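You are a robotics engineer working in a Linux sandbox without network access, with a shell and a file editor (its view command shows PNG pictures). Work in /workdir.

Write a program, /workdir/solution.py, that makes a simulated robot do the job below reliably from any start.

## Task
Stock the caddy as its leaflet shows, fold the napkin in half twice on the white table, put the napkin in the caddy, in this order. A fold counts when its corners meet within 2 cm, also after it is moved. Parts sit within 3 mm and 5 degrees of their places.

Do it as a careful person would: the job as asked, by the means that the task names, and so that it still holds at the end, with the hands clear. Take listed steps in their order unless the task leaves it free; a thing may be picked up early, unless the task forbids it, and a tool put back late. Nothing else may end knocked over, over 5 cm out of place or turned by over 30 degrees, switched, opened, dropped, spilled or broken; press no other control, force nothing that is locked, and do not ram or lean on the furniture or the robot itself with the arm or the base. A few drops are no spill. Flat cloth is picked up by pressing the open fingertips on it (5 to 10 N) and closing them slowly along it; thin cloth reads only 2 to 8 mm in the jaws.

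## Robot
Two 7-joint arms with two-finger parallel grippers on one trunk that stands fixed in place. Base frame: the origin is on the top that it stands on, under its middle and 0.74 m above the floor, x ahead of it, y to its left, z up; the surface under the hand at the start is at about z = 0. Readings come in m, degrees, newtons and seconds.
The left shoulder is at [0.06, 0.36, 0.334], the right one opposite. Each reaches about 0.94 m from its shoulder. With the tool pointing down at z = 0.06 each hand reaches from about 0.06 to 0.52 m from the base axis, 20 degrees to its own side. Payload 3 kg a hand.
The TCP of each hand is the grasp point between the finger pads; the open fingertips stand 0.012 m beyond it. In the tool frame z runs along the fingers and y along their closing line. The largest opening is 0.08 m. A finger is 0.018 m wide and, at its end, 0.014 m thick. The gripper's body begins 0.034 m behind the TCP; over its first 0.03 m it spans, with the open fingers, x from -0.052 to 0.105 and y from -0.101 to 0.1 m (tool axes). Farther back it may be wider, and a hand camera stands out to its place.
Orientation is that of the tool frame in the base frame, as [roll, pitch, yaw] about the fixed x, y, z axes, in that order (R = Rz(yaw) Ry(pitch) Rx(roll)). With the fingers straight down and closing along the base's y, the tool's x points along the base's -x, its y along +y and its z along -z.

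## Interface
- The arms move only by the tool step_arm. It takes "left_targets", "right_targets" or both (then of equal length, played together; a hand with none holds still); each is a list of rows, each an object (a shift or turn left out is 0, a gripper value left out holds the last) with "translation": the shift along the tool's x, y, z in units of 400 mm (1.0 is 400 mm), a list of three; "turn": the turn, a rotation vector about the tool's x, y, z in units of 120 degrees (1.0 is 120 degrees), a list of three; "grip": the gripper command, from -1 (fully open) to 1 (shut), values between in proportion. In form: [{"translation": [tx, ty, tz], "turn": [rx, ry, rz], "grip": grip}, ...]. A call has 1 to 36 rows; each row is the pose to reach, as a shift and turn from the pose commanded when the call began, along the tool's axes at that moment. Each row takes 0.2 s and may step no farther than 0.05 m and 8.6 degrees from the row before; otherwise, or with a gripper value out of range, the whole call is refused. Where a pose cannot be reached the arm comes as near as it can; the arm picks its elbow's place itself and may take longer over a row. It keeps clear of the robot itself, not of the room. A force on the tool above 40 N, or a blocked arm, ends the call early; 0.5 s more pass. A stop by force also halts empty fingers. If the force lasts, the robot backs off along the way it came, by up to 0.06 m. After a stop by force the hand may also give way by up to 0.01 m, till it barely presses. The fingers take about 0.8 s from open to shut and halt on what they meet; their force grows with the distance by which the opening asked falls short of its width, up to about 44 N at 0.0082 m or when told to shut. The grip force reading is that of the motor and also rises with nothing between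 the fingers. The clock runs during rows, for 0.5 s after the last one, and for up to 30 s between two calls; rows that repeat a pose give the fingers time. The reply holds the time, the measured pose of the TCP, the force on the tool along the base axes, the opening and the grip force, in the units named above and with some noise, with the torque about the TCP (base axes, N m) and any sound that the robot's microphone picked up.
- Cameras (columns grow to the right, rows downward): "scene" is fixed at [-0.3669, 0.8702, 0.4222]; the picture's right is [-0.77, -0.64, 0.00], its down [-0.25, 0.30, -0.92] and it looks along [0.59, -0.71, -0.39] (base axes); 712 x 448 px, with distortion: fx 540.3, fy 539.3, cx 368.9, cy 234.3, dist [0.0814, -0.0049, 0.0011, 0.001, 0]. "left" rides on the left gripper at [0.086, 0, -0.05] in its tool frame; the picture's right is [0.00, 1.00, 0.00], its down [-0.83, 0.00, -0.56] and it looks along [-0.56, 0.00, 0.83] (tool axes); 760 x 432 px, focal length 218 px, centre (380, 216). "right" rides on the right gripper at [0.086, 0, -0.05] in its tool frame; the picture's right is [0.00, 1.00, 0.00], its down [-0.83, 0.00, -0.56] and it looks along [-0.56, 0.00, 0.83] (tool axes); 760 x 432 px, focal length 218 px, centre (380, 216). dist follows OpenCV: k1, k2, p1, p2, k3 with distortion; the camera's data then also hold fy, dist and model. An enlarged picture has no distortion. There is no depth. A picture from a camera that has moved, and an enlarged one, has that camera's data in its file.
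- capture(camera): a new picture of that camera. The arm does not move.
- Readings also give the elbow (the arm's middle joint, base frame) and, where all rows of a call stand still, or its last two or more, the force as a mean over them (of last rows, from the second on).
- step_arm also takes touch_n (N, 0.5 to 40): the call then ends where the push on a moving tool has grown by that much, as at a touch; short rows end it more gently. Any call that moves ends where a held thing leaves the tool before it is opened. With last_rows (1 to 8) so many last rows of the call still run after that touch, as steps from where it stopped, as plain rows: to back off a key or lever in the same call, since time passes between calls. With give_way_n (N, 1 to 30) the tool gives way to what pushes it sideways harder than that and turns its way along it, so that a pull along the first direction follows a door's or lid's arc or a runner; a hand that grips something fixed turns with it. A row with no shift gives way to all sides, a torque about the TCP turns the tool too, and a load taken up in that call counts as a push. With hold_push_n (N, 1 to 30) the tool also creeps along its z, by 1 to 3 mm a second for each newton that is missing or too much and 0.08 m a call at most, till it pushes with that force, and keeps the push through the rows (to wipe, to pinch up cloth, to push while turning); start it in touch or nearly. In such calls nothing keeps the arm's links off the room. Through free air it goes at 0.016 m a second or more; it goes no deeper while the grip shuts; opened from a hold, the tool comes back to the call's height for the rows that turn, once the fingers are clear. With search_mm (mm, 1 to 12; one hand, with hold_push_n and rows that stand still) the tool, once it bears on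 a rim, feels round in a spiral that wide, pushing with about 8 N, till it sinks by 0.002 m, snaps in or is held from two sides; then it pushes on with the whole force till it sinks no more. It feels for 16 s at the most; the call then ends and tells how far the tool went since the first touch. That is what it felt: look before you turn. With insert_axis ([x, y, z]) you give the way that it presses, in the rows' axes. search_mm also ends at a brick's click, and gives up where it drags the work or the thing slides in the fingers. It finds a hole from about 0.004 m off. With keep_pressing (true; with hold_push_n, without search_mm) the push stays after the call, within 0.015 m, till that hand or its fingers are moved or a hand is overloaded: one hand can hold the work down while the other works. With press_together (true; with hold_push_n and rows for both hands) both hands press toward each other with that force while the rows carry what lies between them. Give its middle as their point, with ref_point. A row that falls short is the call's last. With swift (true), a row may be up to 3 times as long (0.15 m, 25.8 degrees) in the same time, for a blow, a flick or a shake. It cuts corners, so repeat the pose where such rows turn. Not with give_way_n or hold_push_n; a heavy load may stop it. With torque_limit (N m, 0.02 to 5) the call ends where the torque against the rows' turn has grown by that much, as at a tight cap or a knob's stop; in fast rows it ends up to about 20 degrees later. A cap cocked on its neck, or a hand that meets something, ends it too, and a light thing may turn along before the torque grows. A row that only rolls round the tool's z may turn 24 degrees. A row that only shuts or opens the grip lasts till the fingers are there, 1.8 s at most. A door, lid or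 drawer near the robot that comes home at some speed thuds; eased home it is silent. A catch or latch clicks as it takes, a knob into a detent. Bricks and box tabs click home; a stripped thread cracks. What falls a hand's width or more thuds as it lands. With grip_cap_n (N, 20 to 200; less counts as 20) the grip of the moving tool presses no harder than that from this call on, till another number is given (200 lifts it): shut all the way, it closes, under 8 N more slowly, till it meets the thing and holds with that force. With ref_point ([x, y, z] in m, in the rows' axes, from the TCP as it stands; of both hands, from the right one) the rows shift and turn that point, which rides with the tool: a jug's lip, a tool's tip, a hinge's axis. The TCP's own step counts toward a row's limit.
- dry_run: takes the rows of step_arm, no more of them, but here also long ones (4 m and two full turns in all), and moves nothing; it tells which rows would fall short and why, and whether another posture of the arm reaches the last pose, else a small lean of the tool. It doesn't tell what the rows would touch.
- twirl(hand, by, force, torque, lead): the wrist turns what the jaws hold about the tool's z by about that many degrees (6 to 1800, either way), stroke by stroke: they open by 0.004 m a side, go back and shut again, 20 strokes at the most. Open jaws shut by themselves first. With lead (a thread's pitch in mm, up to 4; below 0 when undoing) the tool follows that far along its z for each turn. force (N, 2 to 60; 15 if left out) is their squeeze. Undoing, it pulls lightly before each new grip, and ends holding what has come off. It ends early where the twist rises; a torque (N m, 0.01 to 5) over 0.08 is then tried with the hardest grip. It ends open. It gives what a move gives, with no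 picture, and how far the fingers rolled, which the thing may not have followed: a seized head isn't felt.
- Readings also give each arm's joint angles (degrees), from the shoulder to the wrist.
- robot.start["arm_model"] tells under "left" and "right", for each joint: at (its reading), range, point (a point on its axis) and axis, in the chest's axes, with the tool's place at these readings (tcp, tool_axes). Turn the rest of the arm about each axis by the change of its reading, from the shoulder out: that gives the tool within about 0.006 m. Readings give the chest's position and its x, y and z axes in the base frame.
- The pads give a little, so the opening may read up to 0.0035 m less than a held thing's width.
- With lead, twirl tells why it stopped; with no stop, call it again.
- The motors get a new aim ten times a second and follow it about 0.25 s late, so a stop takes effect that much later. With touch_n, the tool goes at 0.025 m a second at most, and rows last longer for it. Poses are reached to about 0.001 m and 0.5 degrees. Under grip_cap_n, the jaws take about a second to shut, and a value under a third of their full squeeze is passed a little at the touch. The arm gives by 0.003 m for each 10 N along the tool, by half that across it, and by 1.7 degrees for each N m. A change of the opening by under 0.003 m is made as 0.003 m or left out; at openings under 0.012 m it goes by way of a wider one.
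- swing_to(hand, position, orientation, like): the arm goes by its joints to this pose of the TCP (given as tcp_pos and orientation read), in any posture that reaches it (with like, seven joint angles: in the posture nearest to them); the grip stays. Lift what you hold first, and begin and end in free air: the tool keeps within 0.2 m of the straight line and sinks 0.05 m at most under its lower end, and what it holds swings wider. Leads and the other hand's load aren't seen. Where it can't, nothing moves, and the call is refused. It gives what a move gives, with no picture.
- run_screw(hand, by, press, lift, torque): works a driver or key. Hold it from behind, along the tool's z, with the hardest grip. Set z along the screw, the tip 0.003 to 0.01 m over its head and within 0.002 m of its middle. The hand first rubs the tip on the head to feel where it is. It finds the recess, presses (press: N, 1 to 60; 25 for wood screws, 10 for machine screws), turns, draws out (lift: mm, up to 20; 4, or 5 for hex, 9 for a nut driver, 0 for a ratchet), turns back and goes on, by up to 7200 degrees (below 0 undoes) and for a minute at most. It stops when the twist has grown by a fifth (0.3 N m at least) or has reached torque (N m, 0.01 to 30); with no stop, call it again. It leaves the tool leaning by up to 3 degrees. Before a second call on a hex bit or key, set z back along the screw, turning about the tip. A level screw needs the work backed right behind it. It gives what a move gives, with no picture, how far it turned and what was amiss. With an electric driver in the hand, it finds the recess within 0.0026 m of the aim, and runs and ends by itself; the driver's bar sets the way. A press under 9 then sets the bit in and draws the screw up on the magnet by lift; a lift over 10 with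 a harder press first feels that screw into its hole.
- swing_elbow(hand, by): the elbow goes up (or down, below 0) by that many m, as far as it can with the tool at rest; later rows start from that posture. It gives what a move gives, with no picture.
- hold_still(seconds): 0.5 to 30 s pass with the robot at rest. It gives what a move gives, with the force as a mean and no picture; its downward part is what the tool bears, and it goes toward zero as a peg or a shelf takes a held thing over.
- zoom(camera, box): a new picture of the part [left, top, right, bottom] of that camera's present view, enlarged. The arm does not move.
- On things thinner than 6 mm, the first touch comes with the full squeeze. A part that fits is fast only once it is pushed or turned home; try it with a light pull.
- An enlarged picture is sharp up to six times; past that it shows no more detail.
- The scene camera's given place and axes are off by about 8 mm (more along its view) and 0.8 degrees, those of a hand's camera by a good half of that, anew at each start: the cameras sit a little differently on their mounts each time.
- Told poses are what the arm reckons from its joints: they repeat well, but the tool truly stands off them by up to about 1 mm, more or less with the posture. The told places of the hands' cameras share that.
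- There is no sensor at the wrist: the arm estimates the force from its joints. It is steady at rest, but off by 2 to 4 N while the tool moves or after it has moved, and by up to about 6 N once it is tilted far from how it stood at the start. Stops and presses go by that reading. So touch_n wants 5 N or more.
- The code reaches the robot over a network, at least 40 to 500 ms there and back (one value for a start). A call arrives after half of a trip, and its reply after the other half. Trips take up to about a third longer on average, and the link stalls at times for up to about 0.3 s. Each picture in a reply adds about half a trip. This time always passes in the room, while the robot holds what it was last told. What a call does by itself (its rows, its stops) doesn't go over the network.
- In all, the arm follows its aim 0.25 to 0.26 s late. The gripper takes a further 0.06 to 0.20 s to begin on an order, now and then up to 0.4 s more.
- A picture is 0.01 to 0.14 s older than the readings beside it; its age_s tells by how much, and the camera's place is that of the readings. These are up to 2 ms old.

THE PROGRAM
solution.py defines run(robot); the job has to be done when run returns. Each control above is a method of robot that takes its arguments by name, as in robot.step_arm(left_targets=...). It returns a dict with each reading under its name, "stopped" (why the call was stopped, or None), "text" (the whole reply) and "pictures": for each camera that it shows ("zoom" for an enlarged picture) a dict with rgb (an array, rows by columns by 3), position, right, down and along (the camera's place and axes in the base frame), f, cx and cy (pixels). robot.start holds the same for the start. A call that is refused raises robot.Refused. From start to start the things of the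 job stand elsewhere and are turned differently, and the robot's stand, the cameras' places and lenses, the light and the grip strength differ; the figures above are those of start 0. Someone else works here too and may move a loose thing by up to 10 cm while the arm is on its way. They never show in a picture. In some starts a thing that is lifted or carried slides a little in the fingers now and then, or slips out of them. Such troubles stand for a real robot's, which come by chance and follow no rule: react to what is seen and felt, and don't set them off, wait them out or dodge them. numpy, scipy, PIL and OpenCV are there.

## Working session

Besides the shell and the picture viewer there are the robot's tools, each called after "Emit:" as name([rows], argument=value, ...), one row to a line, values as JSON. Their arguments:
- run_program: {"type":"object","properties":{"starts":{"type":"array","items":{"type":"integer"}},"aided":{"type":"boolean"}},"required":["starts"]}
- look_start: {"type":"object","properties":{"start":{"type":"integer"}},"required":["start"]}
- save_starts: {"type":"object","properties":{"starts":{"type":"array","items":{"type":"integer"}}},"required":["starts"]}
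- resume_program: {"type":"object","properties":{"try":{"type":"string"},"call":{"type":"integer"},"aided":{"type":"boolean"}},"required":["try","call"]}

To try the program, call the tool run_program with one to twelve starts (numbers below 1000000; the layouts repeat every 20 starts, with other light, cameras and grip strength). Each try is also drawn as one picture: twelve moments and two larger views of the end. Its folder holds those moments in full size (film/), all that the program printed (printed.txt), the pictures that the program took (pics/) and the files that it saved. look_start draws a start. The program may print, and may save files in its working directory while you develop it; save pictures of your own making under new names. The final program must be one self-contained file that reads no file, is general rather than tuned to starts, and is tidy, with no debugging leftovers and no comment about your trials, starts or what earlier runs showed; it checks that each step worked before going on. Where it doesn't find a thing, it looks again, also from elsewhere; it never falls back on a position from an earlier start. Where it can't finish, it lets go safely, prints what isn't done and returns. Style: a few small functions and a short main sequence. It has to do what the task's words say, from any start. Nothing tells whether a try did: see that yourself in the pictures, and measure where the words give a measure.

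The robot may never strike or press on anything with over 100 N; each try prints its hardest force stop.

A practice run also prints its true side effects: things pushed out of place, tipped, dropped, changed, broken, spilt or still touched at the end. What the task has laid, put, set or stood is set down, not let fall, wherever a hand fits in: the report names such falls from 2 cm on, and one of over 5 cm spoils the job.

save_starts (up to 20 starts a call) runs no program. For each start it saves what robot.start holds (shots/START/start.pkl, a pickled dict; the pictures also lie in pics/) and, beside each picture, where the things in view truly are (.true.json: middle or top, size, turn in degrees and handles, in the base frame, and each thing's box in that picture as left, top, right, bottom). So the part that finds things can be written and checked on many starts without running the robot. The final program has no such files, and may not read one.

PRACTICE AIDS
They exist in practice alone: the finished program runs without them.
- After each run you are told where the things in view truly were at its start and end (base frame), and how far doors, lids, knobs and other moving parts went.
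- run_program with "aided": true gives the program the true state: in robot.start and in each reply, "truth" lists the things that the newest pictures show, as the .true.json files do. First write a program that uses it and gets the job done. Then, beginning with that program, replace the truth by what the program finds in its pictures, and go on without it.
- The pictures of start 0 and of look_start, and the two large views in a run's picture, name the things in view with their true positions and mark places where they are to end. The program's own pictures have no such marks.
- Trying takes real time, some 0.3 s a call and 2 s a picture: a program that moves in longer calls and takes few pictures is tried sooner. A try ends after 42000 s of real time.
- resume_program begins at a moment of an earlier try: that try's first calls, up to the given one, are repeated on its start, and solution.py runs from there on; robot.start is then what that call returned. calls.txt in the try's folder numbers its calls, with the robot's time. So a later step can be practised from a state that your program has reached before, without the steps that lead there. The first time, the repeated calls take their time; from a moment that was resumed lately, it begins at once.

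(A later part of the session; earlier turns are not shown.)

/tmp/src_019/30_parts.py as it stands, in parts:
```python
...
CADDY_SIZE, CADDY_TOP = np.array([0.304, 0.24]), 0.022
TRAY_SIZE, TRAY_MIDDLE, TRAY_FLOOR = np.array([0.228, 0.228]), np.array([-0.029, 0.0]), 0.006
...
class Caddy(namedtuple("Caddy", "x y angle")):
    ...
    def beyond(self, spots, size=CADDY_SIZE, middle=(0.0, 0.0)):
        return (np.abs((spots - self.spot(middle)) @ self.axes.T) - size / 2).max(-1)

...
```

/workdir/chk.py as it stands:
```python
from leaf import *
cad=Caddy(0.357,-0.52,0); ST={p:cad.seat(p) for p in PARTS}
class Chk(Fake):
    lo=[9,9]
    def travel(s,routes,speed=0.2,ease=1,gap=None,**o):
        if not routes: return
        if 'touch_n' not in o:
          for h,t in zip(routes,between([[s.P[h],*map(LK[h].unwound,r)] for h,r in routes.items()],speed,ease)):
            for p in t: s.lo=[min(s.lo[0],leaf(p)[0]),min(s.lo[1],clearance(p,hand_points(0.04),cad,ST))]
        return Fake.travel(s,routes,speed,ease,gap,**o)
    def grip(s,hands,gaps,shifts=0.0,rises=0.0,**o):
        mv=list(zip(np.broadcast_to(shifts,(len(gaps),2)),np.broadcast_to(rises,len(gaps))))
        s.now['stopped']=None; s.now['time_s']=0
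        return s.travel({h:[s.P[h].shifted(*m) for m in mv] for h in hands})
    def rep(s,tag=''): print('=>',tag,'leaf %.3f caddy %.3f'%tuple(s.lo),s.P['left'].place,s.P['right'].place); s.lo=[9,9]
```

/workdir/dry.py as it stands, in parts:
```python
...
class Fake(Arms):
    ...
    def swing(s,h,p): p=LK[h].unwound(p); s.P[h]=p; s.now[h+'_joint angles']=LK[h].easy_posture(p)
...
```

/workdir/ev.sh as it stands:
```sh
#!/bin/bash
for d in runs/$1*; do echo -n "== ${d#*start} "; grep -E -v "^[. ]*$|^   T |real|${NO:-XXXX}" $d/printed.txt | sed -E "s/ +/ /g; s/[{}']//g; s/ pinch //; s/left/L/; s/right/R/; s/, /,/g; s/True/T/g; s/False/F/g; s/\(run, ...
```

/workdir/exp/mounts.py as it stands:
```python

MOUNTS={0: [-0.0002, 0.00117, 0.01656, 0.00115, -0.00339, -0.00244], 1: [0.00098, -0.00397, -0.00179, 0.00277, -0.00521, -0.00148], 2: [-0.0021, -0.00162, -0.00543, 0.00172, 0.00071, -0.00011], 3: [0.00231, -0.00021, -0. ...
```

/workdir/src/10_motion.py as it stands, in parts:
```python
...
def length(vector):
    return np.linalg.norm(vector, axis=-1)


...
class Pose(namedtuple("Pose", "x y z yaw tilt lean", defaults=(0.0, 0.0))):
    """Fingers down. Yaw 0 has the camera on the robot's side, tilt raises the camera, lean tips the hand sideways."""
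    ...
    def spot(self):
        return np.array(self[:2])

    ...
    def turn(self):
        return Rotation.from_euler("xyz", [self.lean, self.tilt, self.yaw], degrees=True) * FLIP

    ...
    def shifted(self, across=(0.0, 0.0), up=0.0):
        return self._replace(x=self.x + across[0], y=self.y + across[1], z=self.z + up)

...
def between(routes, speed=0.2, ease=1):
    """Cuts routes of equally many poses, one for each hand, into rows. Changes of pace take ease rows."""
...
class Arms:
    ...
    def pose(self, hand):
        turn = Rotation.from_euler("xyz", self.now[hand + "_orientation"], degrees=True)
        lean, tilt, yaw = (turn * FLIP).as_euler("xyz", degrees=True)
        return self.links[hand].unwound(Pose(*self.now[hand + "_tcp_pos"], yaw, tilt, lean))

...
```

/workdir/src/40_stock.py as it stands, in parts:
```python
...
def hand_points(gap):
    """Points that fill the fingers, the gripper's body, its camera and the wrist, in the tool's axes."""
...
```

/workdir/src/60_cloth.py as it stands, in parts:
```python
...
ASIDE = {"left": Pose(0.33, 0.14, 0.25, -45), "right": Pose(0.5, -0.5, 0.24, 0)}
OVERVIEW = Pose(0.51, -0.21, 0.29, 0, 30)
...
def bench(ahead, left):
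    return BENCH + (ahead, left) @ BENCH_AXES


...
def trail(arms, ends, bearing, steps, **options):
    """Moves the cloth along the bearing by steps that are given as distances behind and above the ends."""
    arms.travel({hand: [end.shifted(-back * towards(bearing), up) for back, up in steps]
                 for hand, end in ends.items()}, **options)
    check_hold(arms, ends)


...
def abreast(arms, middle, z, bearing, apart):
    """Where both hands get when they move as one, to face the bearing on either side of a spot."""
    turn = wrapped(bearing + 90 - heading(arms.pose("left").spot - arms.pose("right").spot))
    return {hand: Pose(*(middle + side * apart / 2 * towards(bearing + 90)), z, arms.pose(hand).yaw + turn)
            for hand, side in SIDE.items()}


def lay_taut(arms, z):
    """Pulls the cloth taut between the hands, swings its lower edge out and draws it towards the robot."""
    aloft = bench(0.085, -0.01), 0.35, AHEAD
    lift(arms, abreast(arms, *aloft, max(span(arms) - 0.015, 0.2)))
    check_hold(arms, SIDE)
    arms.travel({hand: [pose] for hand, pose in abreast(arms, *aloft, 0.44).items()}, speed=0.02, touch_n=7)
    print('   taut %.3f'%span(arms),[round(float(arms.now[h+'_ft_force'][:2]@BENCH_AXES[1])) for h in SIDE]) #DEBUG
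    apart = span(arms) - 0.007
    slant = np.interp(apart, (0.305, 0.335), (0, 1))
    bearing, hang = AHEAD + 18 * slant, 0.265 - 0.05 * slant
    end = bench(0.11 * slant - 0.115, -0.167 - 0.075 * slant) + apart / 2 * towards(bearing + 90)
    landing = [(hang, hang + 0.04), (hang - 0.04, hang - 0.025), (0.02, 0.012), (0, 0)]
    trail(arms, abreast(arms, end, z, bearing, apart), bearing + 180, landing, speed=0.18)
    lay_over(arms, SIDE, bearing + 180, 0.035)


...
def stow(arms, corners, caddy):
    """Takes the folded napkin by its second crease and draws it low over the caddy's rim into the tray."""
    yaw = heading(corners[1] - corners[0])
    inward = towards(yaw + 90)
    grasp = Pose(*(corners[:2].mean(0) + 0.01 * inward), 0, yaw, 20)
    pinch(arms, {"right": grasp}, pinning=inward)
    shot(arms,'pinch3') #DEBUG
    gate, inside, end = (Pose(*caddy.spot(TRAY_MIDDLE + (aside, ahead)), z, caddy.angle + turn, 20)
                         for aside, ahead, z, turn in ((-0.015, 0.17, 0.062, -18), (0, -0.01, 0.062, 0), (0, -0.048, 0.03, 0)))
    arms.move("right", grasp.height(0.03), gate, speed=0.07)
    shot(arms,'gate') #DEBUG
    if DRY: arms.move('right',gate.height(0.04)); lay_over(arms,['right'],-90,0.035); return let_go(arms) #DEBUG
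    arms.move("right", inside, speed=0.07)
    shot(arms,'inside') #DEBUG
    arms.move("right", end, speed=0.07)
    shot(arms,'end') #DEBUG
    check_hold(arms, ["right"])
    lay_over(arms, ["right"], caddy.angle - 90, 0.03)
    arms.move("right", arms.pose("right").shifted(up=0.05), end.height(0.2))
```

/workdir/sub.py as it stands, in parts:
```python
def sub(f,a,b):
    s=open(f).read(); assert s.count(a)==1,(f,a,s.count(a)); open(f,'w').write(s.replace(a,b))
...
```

```bash
cd /workdir && cat dry.py sub.py leaf.py | head -80; cat src/35_partsight.py
```

```text
from off import *
import off
class Fake(Arms):
    def __init__(s): s.links=LK; s.now={'left_ft_force':np.zeros(3),'right_ft_force':np.zeros(3)}; s.P={}
    def pose(s,h): return s.P[h]
    def call(s,*a,**k): pass
    def rows(s,*a,**k): pass
    def gap(s,h): return 0.002
    def swing(s,h,p): p=LK[h].unwound(p); s.P[h]=p; s.now[h+'_joint angles']=LK[h].easy_posture(p)
    def travel(s,routes,speed=0.2,ease=1,gap=None,**o):
        lines=[[s.P[h],*map(LK[h].unwound,r)] for h,r in routes.items()]
        T=dict(zip(routes,between(lines,speed,ease)))
        if 'touch_n' in o and len(T)==2:
            k=1+sum(length(l.spot-r.spot)<s.taut for l,r in zip(T['left'],T['right'])); T={h:t[:k] for h,t in T.items()}
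        for h,t in T.items():
            q=s.now[h+'_joint angles']; ok=LK[h].follows(q,t); m=99;e=-9
            for p in t:
                q=LK[h].solve(q,p); lo,hi=LK[h].model['range'].T; m=min(m,*(q-lo),*(hi-q)); e=max(e,SIDE[h]*(LK[h].forward(q)[3][3][1]-LK[h].shoulder[1]))
            s.now[h+'_joint angles']=q; s.P[h]=t[-1]; print(f"{h[0]}{'' if ok else '!!'}{m:.0f}/{e*100:.0f}",end=' ')
        return {'stopped':None}
def sub(f,a,b):
    s=open(f).read(); assert s.count(a)==1,(f,a,s.count(a)); open(f,'w').write(s.replace(a,b))
def subf(f,name,new):
    import re
    s=open(f).read(); a=s.index('def '+name+'('); m=re.search(r'\n\n\n(?=\S)',s[a:]); b=a+m.start() if m else len(s)
    open(f,'w').write(s[:a]+new.strip('\n')+(s[b:] if m else '\n'))
from dry import *
import json,glob
LF=[]
for s in range(20):
    for f in glob.glob(f'shots/{s}/pics/*.true.json'):
        j=json.load(open(f)); th=j if isinstance(j,list) else j.get('things',j)
        L=[t for t in th if t['name']=='leaflet']
        if L: LF.append((s,L[0]['centre'],L[0]['yaw'])); break
def body(gap=0.05):
    ring=lambda r,z:[(r*c,r*s,z) for c,s in towards(np.arange(0,360,20))]
    return np.vstack([hand_points(gap)]+[ring(0.045,z) for z in np.arange(-0.1,-0.2,-0.02)]+[ring(0.06,z) for z in np.arange(-0.2,-0.31,-0.02)])
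B=body()
def leaf(pose):
    P=pose.place+pose.turn.apply(B); out=[]
    for s,c,yaw in LF:
        d=P-np.array(c); n=towards(yaw+90); w=towards(yaw)
        a=d[:,:2]@n; b=d[:,:2]@w; z=d[:,2]; sl=np.array([0.193,0.265])/0.328
        along=a*sl[0]+z*sl[1]; nor=-a*sl[1]+z*sl[0]
        e=np.stack([np.abs(along)-0.164,np.abs(b)-0.21,nor-0.003],1)
        out.append((length(np.maximum(e,0))+np.minimum(e.max(1),0)).min())
    return min(out),LF[int(np.argmin(out))][0],out[9]
def mutual(p,q,g=0.05):
    from scipy.spatial import cKDTree
    b=body(g); return cKDTree(p.place+p.turn.apply(b)).query(q.place+q.turn.apply(b))[0].min()


def ring_scores(chart, radii):
    """For each cell, how much of the circles round it shows as an edge; 1 is all of them."""
    slopes = np.gradient(chart.logs, axis=0) + 1j * np.gradient(chart.logs, axis=1)
    edges = (slopes ** 2).sum(-1)
    edges /= cv2.dilate(np.abs(edges), disc(2)) + 4e-4
    reach = int(max(radii) / chart.step) + 3
    around = np.arange(-reach, reach + 1)[:, None] + 1j * np.arange(-reach, reach + 1)
    weights = sum(np.exp(-(np.abs(around) - radius / chart.step) ** 2 / 0.8) for radius in radii)
    kernel = weights / weights.sum() * np.exp(2j * np.angle(around))
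    return cv2.filter2D(edges.real, -1, kernel.real) + cv2.filter2D(edges.imag, -1, kernel.imag)


def pinpoint(view, mark, foot, reach):
    """The exact foot of a thing that stands within reach of the given one, and how clearly it shows."""
    chart = Chart(view, foot[:2], reach + max(mark.radii) + 0.003, foot[2] + mark.height, 0.0004)
    scores = ring_scores(chart, mark.radii) * (length(chart.grid - foot[:2]) < reach)
    peak = chart.grid[np.unravel_index(scores.argmax(), scores.shape)]
    weights = np.maximum(scores - 0.8 * scores.max(), 1e-9) * (length(chart.grid - peak) < 0.001)
    return at(np.average(chart.grid.reshape(-1, 2), 0, weights.ravel()), foot[2]), scores.max()


def search(views, mark, foot, reach, taken):
    """The rough foot of a thing that at least two views agree on, away from the spots already taken."""
    layers = []
    for view in views:
        chart = Chart(view, foot[:2], reach + 0.03, foot[2] + mark.height)
        likeness = np.exp(-length((cv2.blur(chart.shades, (7, 7)) - mark.shade) / (0.3, 0.6, 1.2)) ** 2)
        layers.append(cv2.dilate(ring_scores(chart, mark.radii) * likeness, disc(8)))
    scores = cv2.blur(np.sort(layers, 0)[-3:-1].mean(0), (7, 7)) * (length(chart.grid - foot[:2]) < reach)
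    for other in taken:
        scores[length(chart.grid - other[:2]) < 0.026] = 0
    print('     search %.2f'%scores.max(),end='') #DEBUG
    best = chart.grid[np.unravel_index(scores.argmax(), scores.shape)]
    print('/%.2f'%scores[length(chart.grid-best)>0.026].max(),end='') #DEBUG
    return at(best, foot[2]) if scores.max() > 0.11 else None


def rough_caddy(view):
    """The wooden rectangle of the right size, turned so that its holes lie on the side away from the robot."""
    chart = Chart(view, view.place[:2], 0.45, CADDY_TOP, 0.0015)
    wood = closed(opened((chart.shades[..., :2] > (0.15, 0.3)).all(-1), 2), 3)
    patches, count = ndimage.label(opened(ndimage.binary_fill_holes(wood), 18))
    for patch in range(1, count + 1):
        middle, size, angle = cv2.minAreaRect(np.float32(chart.outline(patches == patch)))
        if np.abs(sorted(size, reverse=True) - CADDY_SIZE).max() < 0.03:
            holes = cv2.dilate(ring_scores(chart, (0.0185, 0.0205, 0.0235)), disc(8))
            ways = [Caddy(*middle, wrapped(angle + 90 * (size[0] < size[1]) + turn)) for turn in (0, 180)]
            return max(ways, key=lambda caddy: chart.read(holes, caddy.spot(HOLES)).sum())
    return None


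def align(views, marks, feet, mount):
    """Finds how the camera sits on its mount and where the things stand, so that all views agree."""
    heights = feet[:, 2] + [mark.height for mark in marks]
    for reach in (0.015, 0.004):
        found = [[pinpoint(view, mark, foot, reach) for mark, foot in zip(marks, feet)] for view in views]
        pixels = [view.pixels(np.c_[[foot[:2] for foot, _ in row], heights]) for view, row in zip(views, found)]
        weights = np.clip(np.array([[score for _, score in row] for row in found]) / 0.2 - 1, 0.01, 1)[..., None]

        def misses(guess):
            spots = guess[6:].reshape(-1, 2)
            for view in views:
                view.remount(guess[:6])
            seen = np.array([view.spots(row, heights) for view, row in zip(views, pixels)])
            row_length = length(spots[0] - spots[3]) - length(HOLES[0] - HOLES[3])
            return np.r_[(weights * (seen - spots)).ravel(), row_length, 0.05 * guess[:6]]

        guess = least_squares(misses, np.r_[mount, feet[:, :2].ravel()], loss="soft_l1", f_scale=0.0003).x
        misses(guess)
        mount, feet = guess[:6], np.c_[guess[6:].reshape(-1, 2), feet[:, 2]]
    return mount, feet


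def find_caddy(arms):
    for y in (-0.42, -0.2, -0.5):
        arms.move("right", Pose(0.46, y, 0.3, 0, 30))
        caddy = rough_caddy(View(arms.call("capture", camera="right")["pictures"]["right"], arms.mount))
        if caddy:
            return caddy
    raise Trouble("the caddy is not in sight")


def survey(arms, placed, loose):
    """Turns the wrist above the caddy and gives the caddy's pose and the feet of the loose parts."""
    caddy = find_caddy(arms)
    spot, views = caddy.spot((0.015, 0)), []
    for height, reach, turns in ((0.21, 0.19, (120, 30, -60, -150)), (0.26, 0.3, (-110, -20, 70, 150))):
        for turn in turns:
            arms.move("right", Pose(*spot, height, arms.links["right"].middle_yaw(spot) + turn))
            views.append(look(arms, caddy.spot(), reach, CADDY_TOP))
        marks, feet = map(list, zip(*(caddy.uppermost(hole, placed) for hole in range(4))))
        for part in loose:
            foot = search(views, part.mark, at(caddy.spot(), TRAY_FLOOR), reach + 0.03, feet)
            if foot is None and part == PARTS[len(placed)]:
                foot = search(views, part.mark, caddy.seat(part), 0.012, [])
            if foot is None:
                break
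            marks.append(part.mark)
            feet.append(foot if caddy.beyond(foot[:2]) < 0 else at(foot, 0))
        else:
            arms.mount, feet = align(views, marks, np.array(feet), arms.mount)
            caddy = Caddy(*feet[:4, :2].mean(0), heading(feet[0] - feet[3]) - 90)
            return Caddy(*caddy.spot(-HOLES.mean(0)), caddy.angle), dict(zip(loose, feet[4:]))
    raise Trouble(f"the {part.name} is nowhere to be seen standing")
```

```bash
cd /workdir && python3 - <<'EOF'
from sub import *
sub('src/60_cloth.py',"    trail(arms, abreast(arms, end, z, bearing, apart), bearing + 180, landing, speed=0.18)","    trail(arms, abreast(arms, end, max(z, 0.022 + 0.03 * slant), bearing, apart), bearing + 180, landing, speed=0.18)")
sub('dry.py',"s.P={}","s.P={}; s.failed_spots=[]")
EOF
./build.sh exp/mounts.py exp/cl.py exp/e20.py; cat off.py | head -30
python3 - <<'EOF'
from chk import *
import off, solution as S
S.DRY=False; S.shot=lambda *a,**k:None
a=Chk(); a.swing('left',ASIDE['left']); a.swing('right',OVERVIEW)
# folded napkin after fold 2: crease at u=-0.115-0.02
c=np.array([bench(-0.075,-0.13),bench(0.09,-0.13),bench(0.09,0.035),bench(-0.075,0.035)])
print(c)
S.stow(a,c,cad); a.rep('stow')
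EOF
```

```text
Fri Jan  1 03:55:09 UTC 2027
import glob,pickle,json,sys,time
for f in sorted(glob.glob('src/[0-8]*.py')): exec(compile(open(f).read(),f,'exec'))
np.set_printoptions(precision=2,suppress=True,linewidth=200)
START=pickle.load(open('shots/0/start.pkl','rb'))
LK={h:Linkage(h,START) for h in SIDE}
def loadpic(f):
    from PIL import Image
    p={k:(np.array(v) if isinstance(v,list) else v) for k,v in json.load(open(f[:-4]+'.json')).items()}
    p['rgb']=np.array(Image.open(f).convert('RGB'));return p
def metas(d):
    fs={int(f.split('/')[-1].split('_')[0]):f for f in glob.glob(d+'/pics/*.png')}
    L=pickle.load(open(d+'/log.pkl','rb')); pics=[i+1 for i,l in enumerate(L) if l[0] in('zoom','capture')]
    fs=dict(zip(pics,[fs[k] for k in sorted(fs) if k][-len(pics):]))
    return [(kind,part,fs[n],tr) for n,kind,part,tr in pickle.load(open(d+'/meta.pkl','rb'))]
exec(open('exp/mounts.py').read())
def vu(p): return np.round(1000*(np.array(p)[...,:2]-BENCH)@BENCH_AXES.T).astype(int).tolist()
[[ 0.4061 -0.2828]
 [ 0.5325 -0.1767]
 [ 0.4264 -0.0503]
 [ 0.3    -0.1564]]
r36/-5 r38/-8 r37/-8 r37/-8    pinch ('right', [8, -120], 40, 20, 0.002) 0 
r5/-0 r6/4 r17/6 r20/7 r20/6 => stow leaf 0.128 caddy -0.014 [0.33 0.14 0.25] [ 0.328 -0.568  0.2  ]
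```

```bash
cd /workdir && python3 - <<'EOF'
from chk import *
def parts(pose,gap=0.04):
    pts=pose.place+pose.turn.apply(hand_points(gap)); sp,h=pts[:,:2],pts[:,2]
    frame=np.max([cad.beyond(sp),-cad.beyond(sp,TRAY_SIZE,TRAY_MIDDLE),h-CADDY_TOP],0).min()
    r=[]
    for part,foot in ST.items():
        away,over=length(sp-foot[:2]),h-foot[2]
        r+=[np.maximum(away-part.radius,over-0.65*part.height).min(),np.maximum(away-max(part.mark.radii)-0.002,over-part.height).min()]
    return 'frame %.3f parts %.3f ymin %.3f'%(frame,min(r),sp[:,1].min())
gate, inside, end = (Pose(*cad.spot(TRAY_MIDDLE + (aside, ahead)), z, cad.angle + turn, 20) for aside, ahead, z, turn in ((-0.015, 0.17, 0.062, -18), (0, -0.01, 0.062, 0), (0, -0.048, 0.03, 0)))
g=Pose(*bench(0.008,-0.12),0.03,40,20)
for p in between([[g,gate,inside,end,end.shifted((0,-0.03),0.02)]],0.1)[0]: print(np.round(p,3),parts(p))
EOF
```

```text
[ 0.45 -0.23  0.03 34.73 20.    0.  ] frame 0.074 parts 0.090 ymin -0.326
[ 0.44 -0.24  0.04 29.45 20.    0.  ] frame 0.059 parts 0.074 ymin -0.341
[ 0.42 -0.26  0.04 24.18 20.    0.  ] frame 0.052 parts 0.064 ymin -0.356
[ 0.41 -0.27  0.04 18.91 20.    0.  ] frame 0.046 parts 0.058 ymin -0.369
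[ 0.4  -0.28  0.04 13.64 20.    0.  ] frame 0.044 parts 0.049 ymin -0.382
[ 0.38 -0.29  0.05  8.36 20.    0.  ] frame 0.047 parts 0.038 ymin -0.394
[ 0.37 -0.3   0.05  3.09 20.    0.  ] frame 0.046 parts 0.040 ymin -0.405
[ 0.35 -0.32  0.05 -2.18 20.    0.  ] frame 0.042 parts 0.051 ymin -0.418
[ 0.34 -0.33  0.06 -7.46 20.    0.  ] frame 0.039 parts 0.068 ymin -0.435
[  0.33  -0.34   0.06 -12.73  20.     0.  ] frame 0.028 parts 0.080 ymin -0.451
[  0.31  -0.35   0.06 -18.    20.     0.  ] frame 0.026 parts 0.085 ymin -0.465
[  0.31  -0.37   0.06 -16.2   20.     0.  ] frame 0.026 parts 0.076 ymin -0.482
[  0.32  -0.39   0.06 -14.4   20.     0.  ] frame 0.026 parts 0.070 ymin -0.499
[  0.32  -0.4    0.06 -12.6   20.     0.  ] frame 0.026 parts 0.064 ymin -0.516
[  0.32  -0.42   0.06 -10.8   20.     0.  ] frame 0.026 parts 0.059 ymin -0.533
[ 0.32 -0.44  0.06 -9.   20.    0.  ] frame 0.026 parts 0.057 ymin -0.550
[ 0.32 -0.46  0.06 -7.2  20.    0.  ] frame 0.026 parts 0.058 ymin -0.566
[ 0.32 -0.48  0.06 -5.4  20.    0.  ] frame 0.035 parts 0.056 ymin -0.582
[ 0.33 -0.49  0.06 -3.6  20.    0.  ] frame 0.051 parts 0.054 ymin -0.599
[ 0.33 -0.51  0.06 -1.8  20.    0.  ] frame 0.056 parts 0.052 ymin -0.615
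[ 0.33 -0.53  0.06  0.   20.    0.  ] frame 0.054 parts 0.051 ymin -0.631
[ 0.33 -0.54  0.05  0.   20.    0.  ] frame 0.041 parts 0.050 ymin -0.644
[ 0.33 -0.56  0.04  0.   20.    0.  ] frame 0.029 parts 0.050 ymin -0.656
[ 0.33 -0.57  0.03  0.   20.    0.  ] frame 0.019 parts 0.049 ymin -0.669
[ 0.33 -0.58  0.04  0.   20.    0.  ] frame 0.017 parts 0.046 ymin -0.684
[ 0.33 -0.6   0.05  0.   20.    0.  ] frame 0.014 parts 0.045 ymin -0.699
```

```bash
cd /workdir && python3 - <<'EOF'
from sub import *
sub('src/60_cloth.py','''    gate, inside, end = (Pose(*caddy.spot(TRAY_MIDDLE + (aside, ahead)), z, caddy.angle + turn, 20)
                         for aside, ahead, z, turn in ((-0.015, 0.17, 0.062, -18), (0, -0.01, 0.062, 0), (0, -0.048, 0.03, 0)))
''','''    gate = Pose(*caddy.spot(TRAY_MIDDLE + (-0.015, 0.17)), 0.062, caddy.angle - 18, 20)
    inside = Pose(*caddy.spot(TRAY_MIDDLE + (0, -0.01)), 0.062, caddy.angle, 20, -8)
    end = Pose(*caddy.spot(TRAY_MIDDLE + (0, -0.04)), 0.035, caddy.angle, 20, -14)
''')
sub('src/60_cloth.py','caddy.angle - 90, 0.03)','caddy.angle - 90, 0.025)')
EOF
./build.sh exp/mounts.py exp/cl.py exp/e20.py
python3 - <<'EOF'
from chk import *
import off, solution as S
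S.DRY=False; S.shot=lambda *a,**k:None
a=Chk(); a.swing('left',ASIDE['left']); a.swing('right',OVERVIEW)
c=np.array([bench(-0.075,-0.13),bench(0.09,-0.13),bench(0.09,0.035),bench(-0.075,0.035)])
S.stow(a,c,cad); a.rep('stow')
EOF
```

```text
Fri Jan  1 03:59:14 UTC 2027
r36/-5 r38/-8 r37/-8 r37/-8    pinch ('right', [8, -120], 40, 20, 0.002) 0 
r5/-0 r6/4 r15/4 r17/5 r16/5 => stow leaf 0.128 caddy 0.010 [0.33 0.14 0.25] [ 0.328 -0.56   0.2  ]
```

Emit:
run_program(starts=[1,5,9,12,13,14], aided=true)

```text
start 1: the program ran to its end; ended at 400 s after 178 calls; force stops 0; side effects: tc napkin is still touched; picture: runs/038_start1/film.png
truly, at the start (base frame, m): white salt shaker middle [0.402, -0.447, 0.04], turned 90.0 degrees; black pepper shaker middle [0.402, -0.52, 0.04], turned 90.0 degrees; hot sauce bottle middle [0.402, -0.593, 0.064], turned -90.0 degrees; honey pot middle [0.328, -0.56, 0.031], turned 90.0 degrees; honey pot lid middle [0.328, -0.48, 0.021], turned 90.0 degrees; steel shaker cap middle [0.254, -0.447, 0.014], turned 90.0 degrees; steel shaker cap middle [0.254, -0.52, 0.014], turned 90.0 degrees; black sauce cap middle [0.254, -0.593, 0.015], turned 90.0 degrees; napkin middle [0.411, -0.239, 0.024], its own corners [[0.364, -0.354, 0.004], [0.411, -0.261, 0.001], [0.502, -0.132, 0.001], [0.342, -0.228, 0.006]], 22% lying open; white table top [0.365, -0.085, 0.0], turned -90.0 degrees; caddy top [0.328, -0.52, 0.006], turned -90.0 degrees; wooden table caddy middle [0.357, -0.52, 0.011], turned -90.0 degrees; leaflet middle [0.632, 0.268, 0.133], turned -95.0 degrees
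truly, at the end (base frame, m): white salt shaker middle [0.402, -0.447, 0.04], turned 90.0 degrees; black pepper shaker middle [0.402, -0.52, 0.04], turned 90.0 degrees; hot sauce bottle middle [0.402, -0.593, 0.064], turned -90.0 degrees; honey pot middle [0.328, -0.56, 0.031], turned 90.0 degrees; honey pot lid middle [0.328, -0.48, 0.021], turned 90.0 degrees; steel shaker cap middle [0.254, -0.447, 0.014], turned 90.0 degrees; steel shaker cap middle [0.254, -0.52, 0.014], turned 90.0 degrees; black sauce cap middle [0.254, -0.593, 0.015], turned 90.0 degrees; napkin middle [0.328, -0.247, 0.008], its own corners [[0.375, -0.351, 0.005], [0.309, -0.112, 0.007], [0.311, -0.088, 0.003], [0.451, -0.367, 0.001]], 35% lying open; white table top [0.365, -0.085, 0.0], turned -90.0 degrees; caddy top [0.328, -0.52, 0.006], turned -90.0 degrees; wooden table caddy middle [0.357, -0.52, 0.011], turned -90.0 degrees

start 5: the program ran to its end; ended at 302 s after 136 calls; force stops 0; side effects: none; picture: runs/038_start5/film.png
truly, at the start (base frame, m): white salt shaker middle [0.402, -0.447, 0.04], turned 90.0 degrees; black pepper shaker middle [0.402, -0.52, 0.04], turned 90.0 degrees; hot sauce bottle middle [0.402, -0.593, 0.064], turned -90.0 degrees; honey pot middle [0.328, -0.56, 0.031], turned 90.0 degrees; honey pot lid middle [0.328, -0.48, 0.021], turned 90.0 degrees; steel shaker cap middle [0.254, -0.447, 0.014], turned 90.0 degrees; steel shaker cap middle [0.254, -0.52, 0.014], turned 90.0 degrees; black sauce cap middle [0.254, -0.593, 0.015], turned 90.0 degrees; napkin middle [0.411, -0.239, 0.024], its own corners [[0.364, -0.354, 0.004], [0.411, -0.261, 0.001], [0.502, -0.132, 0.001], [0.342, -0.228, 0.006]], 22% lying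 open; white table top [0.365, -0.085, 0.0], turned -90.0 degrees; caddy top [0.328, -0.52, 0.006], turned -90.0 degrees; wooden table caddy middle [0.357, -0.52, 0.011], turned -90.0 degrees; leaflet middle [0.651, 0.173, 0.133], turned -89.0 degrees
truly, at the end (base frame, m): white salt shaker middle [0.402, -0.447, 0.04], turned 90.0 degrees; black pepper shaker middle [0.402, -0.52, 0.04], turned 90.0 degrees; hot sauce bottle middle [0.402, -0.593, 0.064], turned -90.0 degrees; honey pot middle [0.328, -0.56, 0.031], turned 90.0 degrees; honey pot lid middle [0.328, -0.48, 0.021], turned 90.0 degrees; steel shaker cap middle [0.254, -0.447, 0.014], turned 90.0 degrees; steel shaker cap middle [0.254, -0.52, 0.014], turned 90.0 degrees; black sauce cap middle [0.254, -0.593, 0.015], turned 90.0 degrees; napkin middle [0.354, 0.035, 0.016], its own corners [[0.246, 0.073, 0.009], [0.353, -0.093, 0.018], [0.244, 0.061, 0.023], [0.313, 0.016, 0.001]], 22% lying open; white table top [0.365, -0.085, 0.0], turned -90.0 degrees; caddy top [0.328, -0.52, 0.006], turned -90.0 degrees; blue shorts middle [0.334, 0.352, 0.04], its own corners (two of the hem, then the upper outer ends) [[0.391, 0.168, 0.034], [0.407, 0.186, 0.042], [0.487, 0.3, 0.033], [0.487, 0.289, 0.042]], the middle of its top edge [0.495, 0.48, 0.048], 33% lying open; folded beige shorts middle [0.346, 0.325, 0.024], turned -89.0 degrees; folded grey shorts middle [0.338, 0.322, 0.008], turned -91.0 degrees; leaflet middle [0.651, 0.173, 0.133], turned -89.0 degrees; wooden table caddy middle [0.357, -0.52, 0.011], turned -90.0 degrees

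start 9: the program ran to its end; ended at 103 s after 46 calls; force stops 1, the hardest at 57 N; side effects: none; picture: runs/038_start9/film.png
truly, at the start (base frame, m): white salt shaker middle [0.402, -0.447, 0.04], turned 90.0 degrees; black pepper shaker middle [0.402, -0.52, 0.04], turned 90.0 degrees; hot sauce bottle middle [0.402, -0.593, 0.064], turned -90.0 degrees; honey pot middle [0.328, -0.56, 0.031], turned 90.0 degrees; honey pot lid middle [0.328, -0.48, 0.021], turned 90.0 degrees; steel shaker cap middle [0.254, -0.447, 0.014], turned 90.0 degrees; steel shaker cap middle [0.254, -0.52, 0.014], turned 90.0 degrees; napkin middle [0.411, -0.239, 0.024], its own corners [[0.364, -0.354, 0.004], [0.411, -0.261, 0.001], [0.502, -0.132, 0.001], [0.342, -0.228, 0.006]], 22% lying open; white table top [0.365, -0.085, 0.0], turned -90.0 degrees; caddy top [0.328, -0.52, 0.006], turned -90.0 degrees; wooden table caddy middle [0.357, -0.52, 0.011], turned -90.0 degrees; leaflet middle [0.626, 0.28, 0.133], turned -89.0 degrees
truly, at the end (base frame, m): white salt shaker middle [0.402, -0.447, 0.04], turned 90.0 degrees; black pepper shaker middle [0.402, -0.52, 0.04], turned 90.0 degrees; hot sauce bottle middle [0.402, -0.593, 0.064], turned -90.0 degrees; honey pot middle [0.328, -0.56, 0.031], turned 90.0 degrees; honey pot lid middle [0.328, -0.48, 0.021], turned 90.0 degrees; steel shaker cap middle [0.254, -0.447, 0.014], turned 90.0 degrees; steel shaker cap middle [0.254, -0.52, 0.014], turned 90.0 degrees; black sauce cap middle [0.254, -0.593, 0.015], turned 90.0 degrees; napkin middle [0.355, -0.023, 0.009], its own corners [[0.372, 0.094, 0.001], [0.451, -0.083, 0.015], [0.385, -0.14, 0.001], [0.406, -0.029, 0.001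]], 34% lying open; white table top [0.365, -0.085, 0.0], turned -90.0 degrees; caddy top [0.328, -0.52, 0.006], turned -90.0 degrees; folded beige shorts middle [0.346, 0.325, 0.024], turned -89.0 degrees; blue shorts middle [0.334, 0.352, 0.04], its own corners (two of the hem, then the upper outer ends) [[0.391, 0.168, 0.034], [0.407, 0.186, 0.042], [0.487, 0.3, 0.033], [0.487, 0.289, 0.042]], the middle of its top edge [0.495, 0.48, 0.048], 33% lying open; folded grey shorts middle [0.338, 0.322, 0.008], turned -91.0 degrees; leaflet middle [0.626, 0.28, 0.133], turned -89.0 degrees; wooden table caddy middle [0.357, -0.52, 0.011], turned -90.0 degrees

start 12: the program ran to its end; ended at 642 s after 342 calls; force stops 0; side effects: tc napkin is still touched; picture: runs/038_start12/film.png
truly, at the start (base frame, m): white salt shaker middle [0.402, -0.447, 0.04], turned 90.0 degrees; black pepper shaker middle [0.402, -0.52, 0.04], turned 90.0 degrees; hot sauce bottle middle [0.402, -0.593, 0.064], turned -90.0 degrees; honey pot middle [0.328, -0.56, 0.031], turned 90.0 degrees; honey pot lid middle [0.328, -0.48, 0.021], turned 90.0 degrees; steel shaker cap middle [0.254, -0.447, 0.014], turned 90.0 degrees; steel shaker cap middle [0.254, -0.52, 0.014], turned 90.0 degrees; black sauce cap middle [0.254, -0.593, 0.015], turned 90.0 degrees; napkin middle [0.411, -0.239, 0.024], its own corners [[0.364, -0.354, 0.004], [0.411, -0.261, 0.001], [0.502, -0.132, 0.001], [0.342, -0.228, 0.006]], 22% lying open; white table top [0.365, -0.085, 0.0], turned -90.0 degrees; caddy top [0.328, -0.52, 0.006], turned -90.0 degrees; leaflet middle [0.625, 0.179, 0.133], turned -93.0 degrees; wooden table caddy middle [0.357, -0.52, 0.011], turned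 -90.0 degrees
truly, at the end (base frame, m): white salt shaker middle [0.477, -0.434, 0.04], turned 90.0 degrees; black pepper shaker middle [0.478, -0.492, 0.04], turned 89.0 degrees; hot sauce bottle middle [0.478, -0.549, 0.064], turned -90.0 degrees; honey pot middle [0.477, -0.607, 0.031], turned 90.0 degrees; honey pot lid middle [0.477, -0.608, 0.065], turned 90.0 degrees; steel shaker cap middle [0.477, -0.434, 0.072], turned 90.0 degrees; steel shaker cap middle [0.478, -0.492, 0.072], turned 87.0 degrees; black sauce cap middle [0.478, -0.549, 0.115], turned 90.0 degrees; napkin middle [0.513, -0.264, 0.337], its own corners [[0.523, -0.266, 0.149], [0.483, -0.316, 0.339], [0.472, -0.334, 0.341], [0.524, -0.238, 0.215]], 11% lying open; white table top [0.365, -0.085, 0.0], turned -90.0 degrees; caddy top [0.328, -0.52, 0.006], turned -90.0 degrees; wooden table caddy middle [0.357, -0.52, 0.011], turned -90.0 degrees

start 13: the program ran to its end; ended at 642 s after 322 calls; force stops 0; side effects: tc napkin is still touched; picture: runs/038_start13/film.png
truly, at the start (base frame, m): white salt shaker middle [0.402, -0.447, 0.04], turned 90.0 degrees; black pepper shaker middle [0.402, -0.52, 0.04], turned 90.0 degrees; hot sauce bottle middle [0.402, -0.593, 0.064], turned -90.0 degrees; honey pot middle [0.328, -0.56, 0.031], turned 90.0 degrees; honey pot lid middle [0.328, -0.48, 0.021], turned 90.0 degrees; steel shaker cap middle [0.254, -0.447, 0.014], turned 90.0 degrees; steel shaker cap middle [0.254, -0.52, 0.014], turned 90.0 degrees; black sauce cap middle [0.254, -0.593, 0.015], turned 90.0 degrees; napkin middle [0.411, -0.239, 0.024], its own corners [[0.364, -0.354, 0.004], [0.411, -0.261, 0.001], [0.502, -0.132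, 0.001], [0.342, -0.228, 0.006]], 22% lying open; white table top [0.365, -0.085, 0.0], turned -90.0 degrees; caddy top [0.328, -0.52, 0.006], turned -90.0 degrees; leaflet middle [0.671, 0.192, 0.133], turned -86.0 degrees; wooden table caddy middle [0.357, -0.52, 0.011], turned -90.0 degrees
truly, at the end (base frame, m): white salt shaker middle [0.477, -0.433, 0.04], turned 91.0 degrees; black pepper shaker middle [0.478, -0.492, 0.04], turned 91.0 degrees; hot sauce bottle middle [0.478, -0.549, 0.064], turned -90.0 degrees; honey pot middle [0.478, -0.607, 0.031], turned 90.0 degrees; honey pot lid middle [0.477, -0.608, 0.065], turned 90.0 degrees; steel shaker cap middle [0.477, -0.433, 0.072], turned 90.0 degrees; steel shaker cap middle [0.478, -0.492, 0.072], turned 90.0 degrees; black sauce cap middle [0.478, -0.549, 0.115], turned 90.0 degrees; napkin middle [0.373, 0.022, 0.017], its own corners [[0.323, 0.151, 0.043], [0.385, -0.074, 0.015], [0.475, -0.16, 0.01], [0.32, 0.009, 0.001]], 31% lying open; white table top [0.365, -0.085, 0.0], turned -90.0 degrees; caddy top [0.329, -0.52, 0.006], turned -90.0 degrees; folded beige shorts middle [0.346, 0.325, 0.024], turned -89.0 degrees; blue shorts middle [0.334, 0.352, 0.04], its own corners (two of the hem, then the upper outer ends) [[0.391, 0.168, 0.033], [0.407, 0.186, 0.042], [0.487, 0.3, 0.033], [0.487, 0.289, 0.042]], the middle of its top edge [0.495, 0.48, 0.048], 33% lying open; folded grey shorts middle [0.338, 0.322, 0.008], turned -91.0 degrees; leaflet middle [0.671, 0.192, 0.133], turned -86.0 degrees; red jar lid middle [0.296, 0.593, 0.011], turned 90.0 degrees

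start 14: the program ran to its end; ended at 141 s after 83 calls; force stops 0; side effects: tc pepper is still touched; picture: runs/038_start14/film.png
truly, at the start (base frame, m): white salt shaker middle [0.402, -0.447, 0.04], turned 90.0 degrees; black pepper shaker middle [0.402, -0.52, 0.04], turned 90.0 degrees; hot sauce bottle middle [0.402, -0.593, 0.064], turned -90.0 degrees; honey pot middle [0.328, -0.56, 0.031], turned 90.0 degrees; honey pot lid middle [0.328, -0.48, 0.021], turned 90.0 degrees; steel shaker cap middle [0.254, -0.447, 0.014], turned 90.0 degrees; steel shaker cap middle [0.254, -0.52, 0.014], turned 90.0 degrees; black sauce cap middle [0.254, -0.593, 0.015], turned 90.0 degrees; napkin middle [0.411, -0.239, 0.024], its own corners [[0.363, -0.354, 0.004], [0.411, -0.261, 0.001], [0.502, -0.132, 0.001], [0.342, -0.228, 0.006]], 22% lying open; white table top [0.365, -0.085, 0.0], turned -90.0 degrees; caddy top [0.328, -0.52, 0.006], turned -90.0 degrees; wooden table caddy middle [0.357, -0.52, 0.011], turned -90.0 degrees; leaflet middle [0.644, 0.239, 0.133], turned -94.0 degrees
truly, at the end (base frame, m): white salt shaker middle [0.477, -0.432, 0.04], turned 91.0 degrees; black pepper shaker middle [0.476, -0.49, 0.198], turned 91.0 degrees; honey pot middle [0.328, -0.56, 0.031], turned 90.0 degrees; honey pot lid middle [0.328, -0.48, 0.021], turned 90.0 degrees; steel shaker cap middle [0.254, -0.447, 0.014], turned 90.0 degrees; steel shaker cap middle [0.254, -0.52, 0.014], turned 90.0 degrees; black sauce cap middle [0.254, -0.593, 0.015], turned 90.0 degrees; napkin middle [0.411, -0.239, 0.024], its own corners [[0.363, -0.354, 0.004], [0.411, -0.261, 0.001], [0.502, -0.132, 0.001], [0.342, -0.228, 0.006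]], 22% lying open; caddy top [0.328, -0.52, 0.006], turned -90.0 degrees; wooden table caddy middle [0.357, -0.52, 0.011], turned -90.0 degrees; blue shorts middle [0.334, 0.352, 0.04], its own corners (two of the hem, then the upper outer ends) [[0.391, 0.168, 0.034], [0.407, 0.186, 0.042], [0.487, 0.3, 0.033], [0.487, 0.289, 0.042]], the middle of its top edge [0.495, 0.479, 0.048], 33% lying open; folded beige shorts middle [0.346, 0.325, 0.024], turned -89.0 degrees; folded grey shorts middle [0.338, 0.322, 0.008], turned -91.0 degrees; leaflet middle [0.644, 0.239, 0.133], turned -94.0 degrees
```

```bash
cd /workdir; X=2600 NO='search|sighted|lowered|shaker|bottle|pot|cap |MOUNT' ./ev.sh 038; echo; grep -v '^[. ]*$' runs/038_start14/printed.txt | cut -c1-250
```

```text
== 1  A0.21;(L,[51,-68],-155,0,0.0021) 18 ;(R,[37,-17],81,0,0.003) 45 ;(R,[58,-72],54,0,0.0021) 61 ; taut 0.385 [-4,5]; A0.52;(R,[-22,-234],-75,0,0.0024) (L,[80,-4],-75,0,0.0021) 92 ; taut 0.288 [-3,4]; shape [235,319,278,316] [1,4,6,6] 14 dg -17; A0.75;(R,[50,-177],-60,0,0.0021) (L,[102,104],-60,0,0.0021) 122 ; taut 0.301 [-3,4]; shape [297,332,293,330] [1,5,5,1] 6 dg 5; FLAT skew -0.6;(R,[-14,-182],-54,0,0.0021) (L,[-1,121],-53,0,0.0021) 154 ; GAPS 1 03: 8,12: 11; shape [164,335,164,337] [1,2,10,1] 7 dg -9;(R,[-65,-19],40,26,0.0048) 186 ;(L,[59,-20],40,33,0.0045) 207 ; R 0.0021; GAPS 2 01: 2,02: 112,12: 110; shape [169,232,264,201] [2,9,62,15] 51 dg 73; A0.37;(L,[58,-104],-177,0,0.0024) 252 ;! napkin cannot be pinched where it lies; A0.35;(L,[56,42],-113,0,0.0021) 290 ;(R,[27,1],78,1,0.0024) 315 ; taut 0.325 [-2,2]; A0.36;(L,[-38,51],-98,0,0.0021) 348 ;(R,[78,-2],16,0,0.0024) 373 ; taut 0.278 [-3,4]; A0.35;EXC RuntimeError(cap) [(main,1087),(spread,934),(shake_out,880),(pinch,766),(grip,217),(_dbg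,1005)];

== 12  A0.22;(L,[51,-69],-155,0,0.0019) 215 ;(R,[16,30],82,6,0.002) 241 ; taut 0.294 [-3,2]; shape [277,312,257,301] [8,32,2,5] 36 dg 18; A0.75;(R,[60,-177],-55,0,0.002) (L,[86,101],-55,0,0.002) 272 ; taut 0.317 [-4,3]; shape [230,312,290,334] [0,7,5,4] 14 dg -22; A0.77;(R,[70,-169],-59,0,0.002) (L,[115,116],-59,0,0.002) 303 ; taut 0.302 [-3,2]; shape [300,334,296,329] [2,11,1,0] 8 dg 7; FLAT skew -0.4;(R,[0,-177],-52,0,0.002) (L,[3,126],-51,0,0.002) 332 ; GAPS 1 03: 4,12: 9; shape [163,333,165,335] [0,8,4,2] 6 dg -6;(R,[-67,-20],39,26,0.002) 360 ;(L,[57,-22],39,33,0.002) 374 ; R 0.0026; GAPS 2 01: 9,02: 76,03: 87,12: 84,13: 96,23: 28; shape [164,196,192,195] [3,5,31,26] 30 dg 42; A0.29;(L,[56,-110],-175,0,0.0024) 414 ;(R,[104,8],-29,0,0.0024) 440 ; taut 0.295 [0,-1]; A0.71;(L,[-24,180],-104,1,0.002) 468 ;(R,[120,-40],18,0,0.002) 494 ; taut 0.367 [-5,4]; A0.37;(L,[-104,-44],-41,0,0.0036) 526 ;(R,[59,-6],83,0,0.0054) 556 ;! napkin cannot be pinched where it lies; A0.26;(L,[104,32],8,0,0.002) 580 ;(R,[62,9],60,0,0.002) 603 ; taut 0.337 [-3,3]; A0.33;(L,[-54,77],-91,0,0.002) 636 ;EXC RuntimeError(cap) [(main,1087),(spread,934),(shake_out,881),(draw_out,856),(move,196),(travel,186),(_dbg,1005)];

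== 13  A0.21;(L,[50,-65],-155,0,0.002) 245 ;(R,[98,-25],27,0,0.0021) 274 ; taut 0.351 [-3,5]; A0.57;(R,[44,-258],-54,0,0.002) (L,[69,-20],-54,0,0.002) 307 ; taut 0.264 [-1,5]; shape [295,323,257,325] [5,6,3,5] 9 dg -38; A0.82;(R,[105,-167],-46,0,0.002) (L,[81,115],-46,0,0.0021) 340 ; taut 0.298 [-3,4]; shape [284,326,280,329] [1,4,21,2] 18 dg 8; A0.85;(R,[123,-160],-47,0,0.002) (L,[111,106],-47,0,0.0018) 372 ; taut 0.276 [-4,3]; shape [296,330,297,333] [1,3,5,2] 8 dg -13; FLAT skew 1.8;(R,[-6,-167],-47,0,0.002) (L,[-9,136],-48,0,0.002) 404 ; GAPS 1 03: 11,12: 9; shape [164,342,165,334] [1,1,3,2] 7 dg -6;(R,[-72,-19],40,28,0.0022) 433 ;(L,[52,-20],40,33,0.0018) 448 ; R 0.0025; GAPS 2 01: 32,02: 76,03: 82,12: 89,13: 100,23: 20; shape [160,183,201,203] [1,2,19,33] 27 dg 44; A0.30;(L,[57,-109],178,0,0.0015) 497 ;(R,[16,30],-18,7,0.002) 524 ; taut 0.319 [-4,5]; A0.39;(L,[12,-95],-22,0,0.002) 556 ;! napkin cannot be pinched where it lies; A0.24;(L,[66,62],-40,0,0.0022) 593 ;! napkin cannot be pinched where it lies; A0.31;(L,[51,83],-113,0,0.002) 629 ;EXC RuntimeError(cap) [(main,1087),(spread,934),(shake_out,883),(see_napkin,1099),(see_napkin,709),(look,1060),(look,297),(_dbg,1005)];

== 14 ! R arm cannot make a move safely;! R arm cannot make a move safely;! R arm cannot make a move safely;! R arm cannot make a move safely;EXC Trouble(the R arm cannot make a move safely) [(main,1083),(stock_caddy,605),(place,576),(lower_into_place,562),(settle,201),(move,196),(travel,184)];

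== 5  A0.21;(L,[50,-67],-155,0,0.002) 20 ;(R,[54,-74],61,0,0.002) 45 ; taut 0.438 [-6,4]; A0.32;(L,[28,-38],19,0,0.002) 78 ;(R,[50,15],-16,0,0.0016) 102 ; taut 0.373 [-6,4]; A0.45;(L,[46,-17],-141,0,0.0022) 136 ;! napkin cannot be pinched where it lies; A0.22;(L,[68,219],-47,15,0.0029) 170 ;! napkin cannot be pinched where it lies; A0.21;(L,[61,193],-28,9,0.0031) 209 ;! napkin cannot be pinched where it lies; A0.23;(L,[30,102],-146,0,0.002) 242 ;! napkin cannot be pinched where it lies; A0.35;(L,[96,95],157,0,0.0027) 280 ;! napkin cannot be pinched where it lies; A0.23;EXC RuntimeError(no spread) [(main,1087),(spread,924)];

== 9  A0.21;(L,[55,-82],-19,0,0.0018) 18 ;(R,[95,7],149,0,0.002) 42 ; taut 0.310 [-5,7]; A0.66;(L,[64,-170],-134,0,0.002) 76 ;TROUBLE aended early: stopped in row 6 (R hand): the force on the tool passed its limit at 57 N (the readings are from after the stop);! L arm cannot make a move safely;! L arm cannot make a move safely;EXC Trouble(the L arm cannot make a move safely) [(main,1097),(let_go,839),(move,196),(travel,184)];


     search 0.33/0.14     search 0.37/0.12     search 0.26/0.01     search 0.52/0.11     search 0.40/0.15     search 0.47/0.46     search 0.46/0.19     search 0.53/0.11salt shaker 19.4
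     sighted [0.6 0.4] 0.48/0.48
     sighted [1.2 0.8] 0.50/0.50
     lowered [0 0] -0.1
     sighted [-0.1  0.4] 0.51/0.51
pepper shaker 44.4
     sighted [0.  0.1] 0.44/0.44
     sighted [1.6 0.4] 0.48/0.48
TROUBLE the right arm cannot make a move safely
     search 0.25/0.01     search 0.43/0.11     search 0.45/0.12     search 0.53/0.31     search 0.31/0.18     search 0.30/0.08pepper shaker 82.5
     sighted [ 1.4 -0.9] 0.57/0.57
TROUBLE the right arm cannot make a move safely
     search 0.23/0.01     search 0.42/0.11     search 0.43/0.12     search 0.58/0.34     search 0.34/0.16     search 0.30/0.08pepper shaker 109.4
     sighted [ 1.6 -0.8] 0.55/0.55
TROUBLE the right arm cannot make a move safely
     search 0.23/0.01     search 0.40/0.11     search 0.48/0.12     search 0.60/0.34     search 0.34/0.17     search 0.29/0.08pepper shaker 136.3
     sighted [ 1.7 -1. ] 0.56/0.56
TROUBLE the right arm cannot make a move safely
EXC Trouble('the right arm cannot make a move safely') [('run', 1024), ('main', 1083), ('stock_caddy', 605), ('place', 576), ('lower_into_place', 562), ('settle', 201), ('move', 196), ('travel', 184)]
real 589.0583648681641 04:09:43
```

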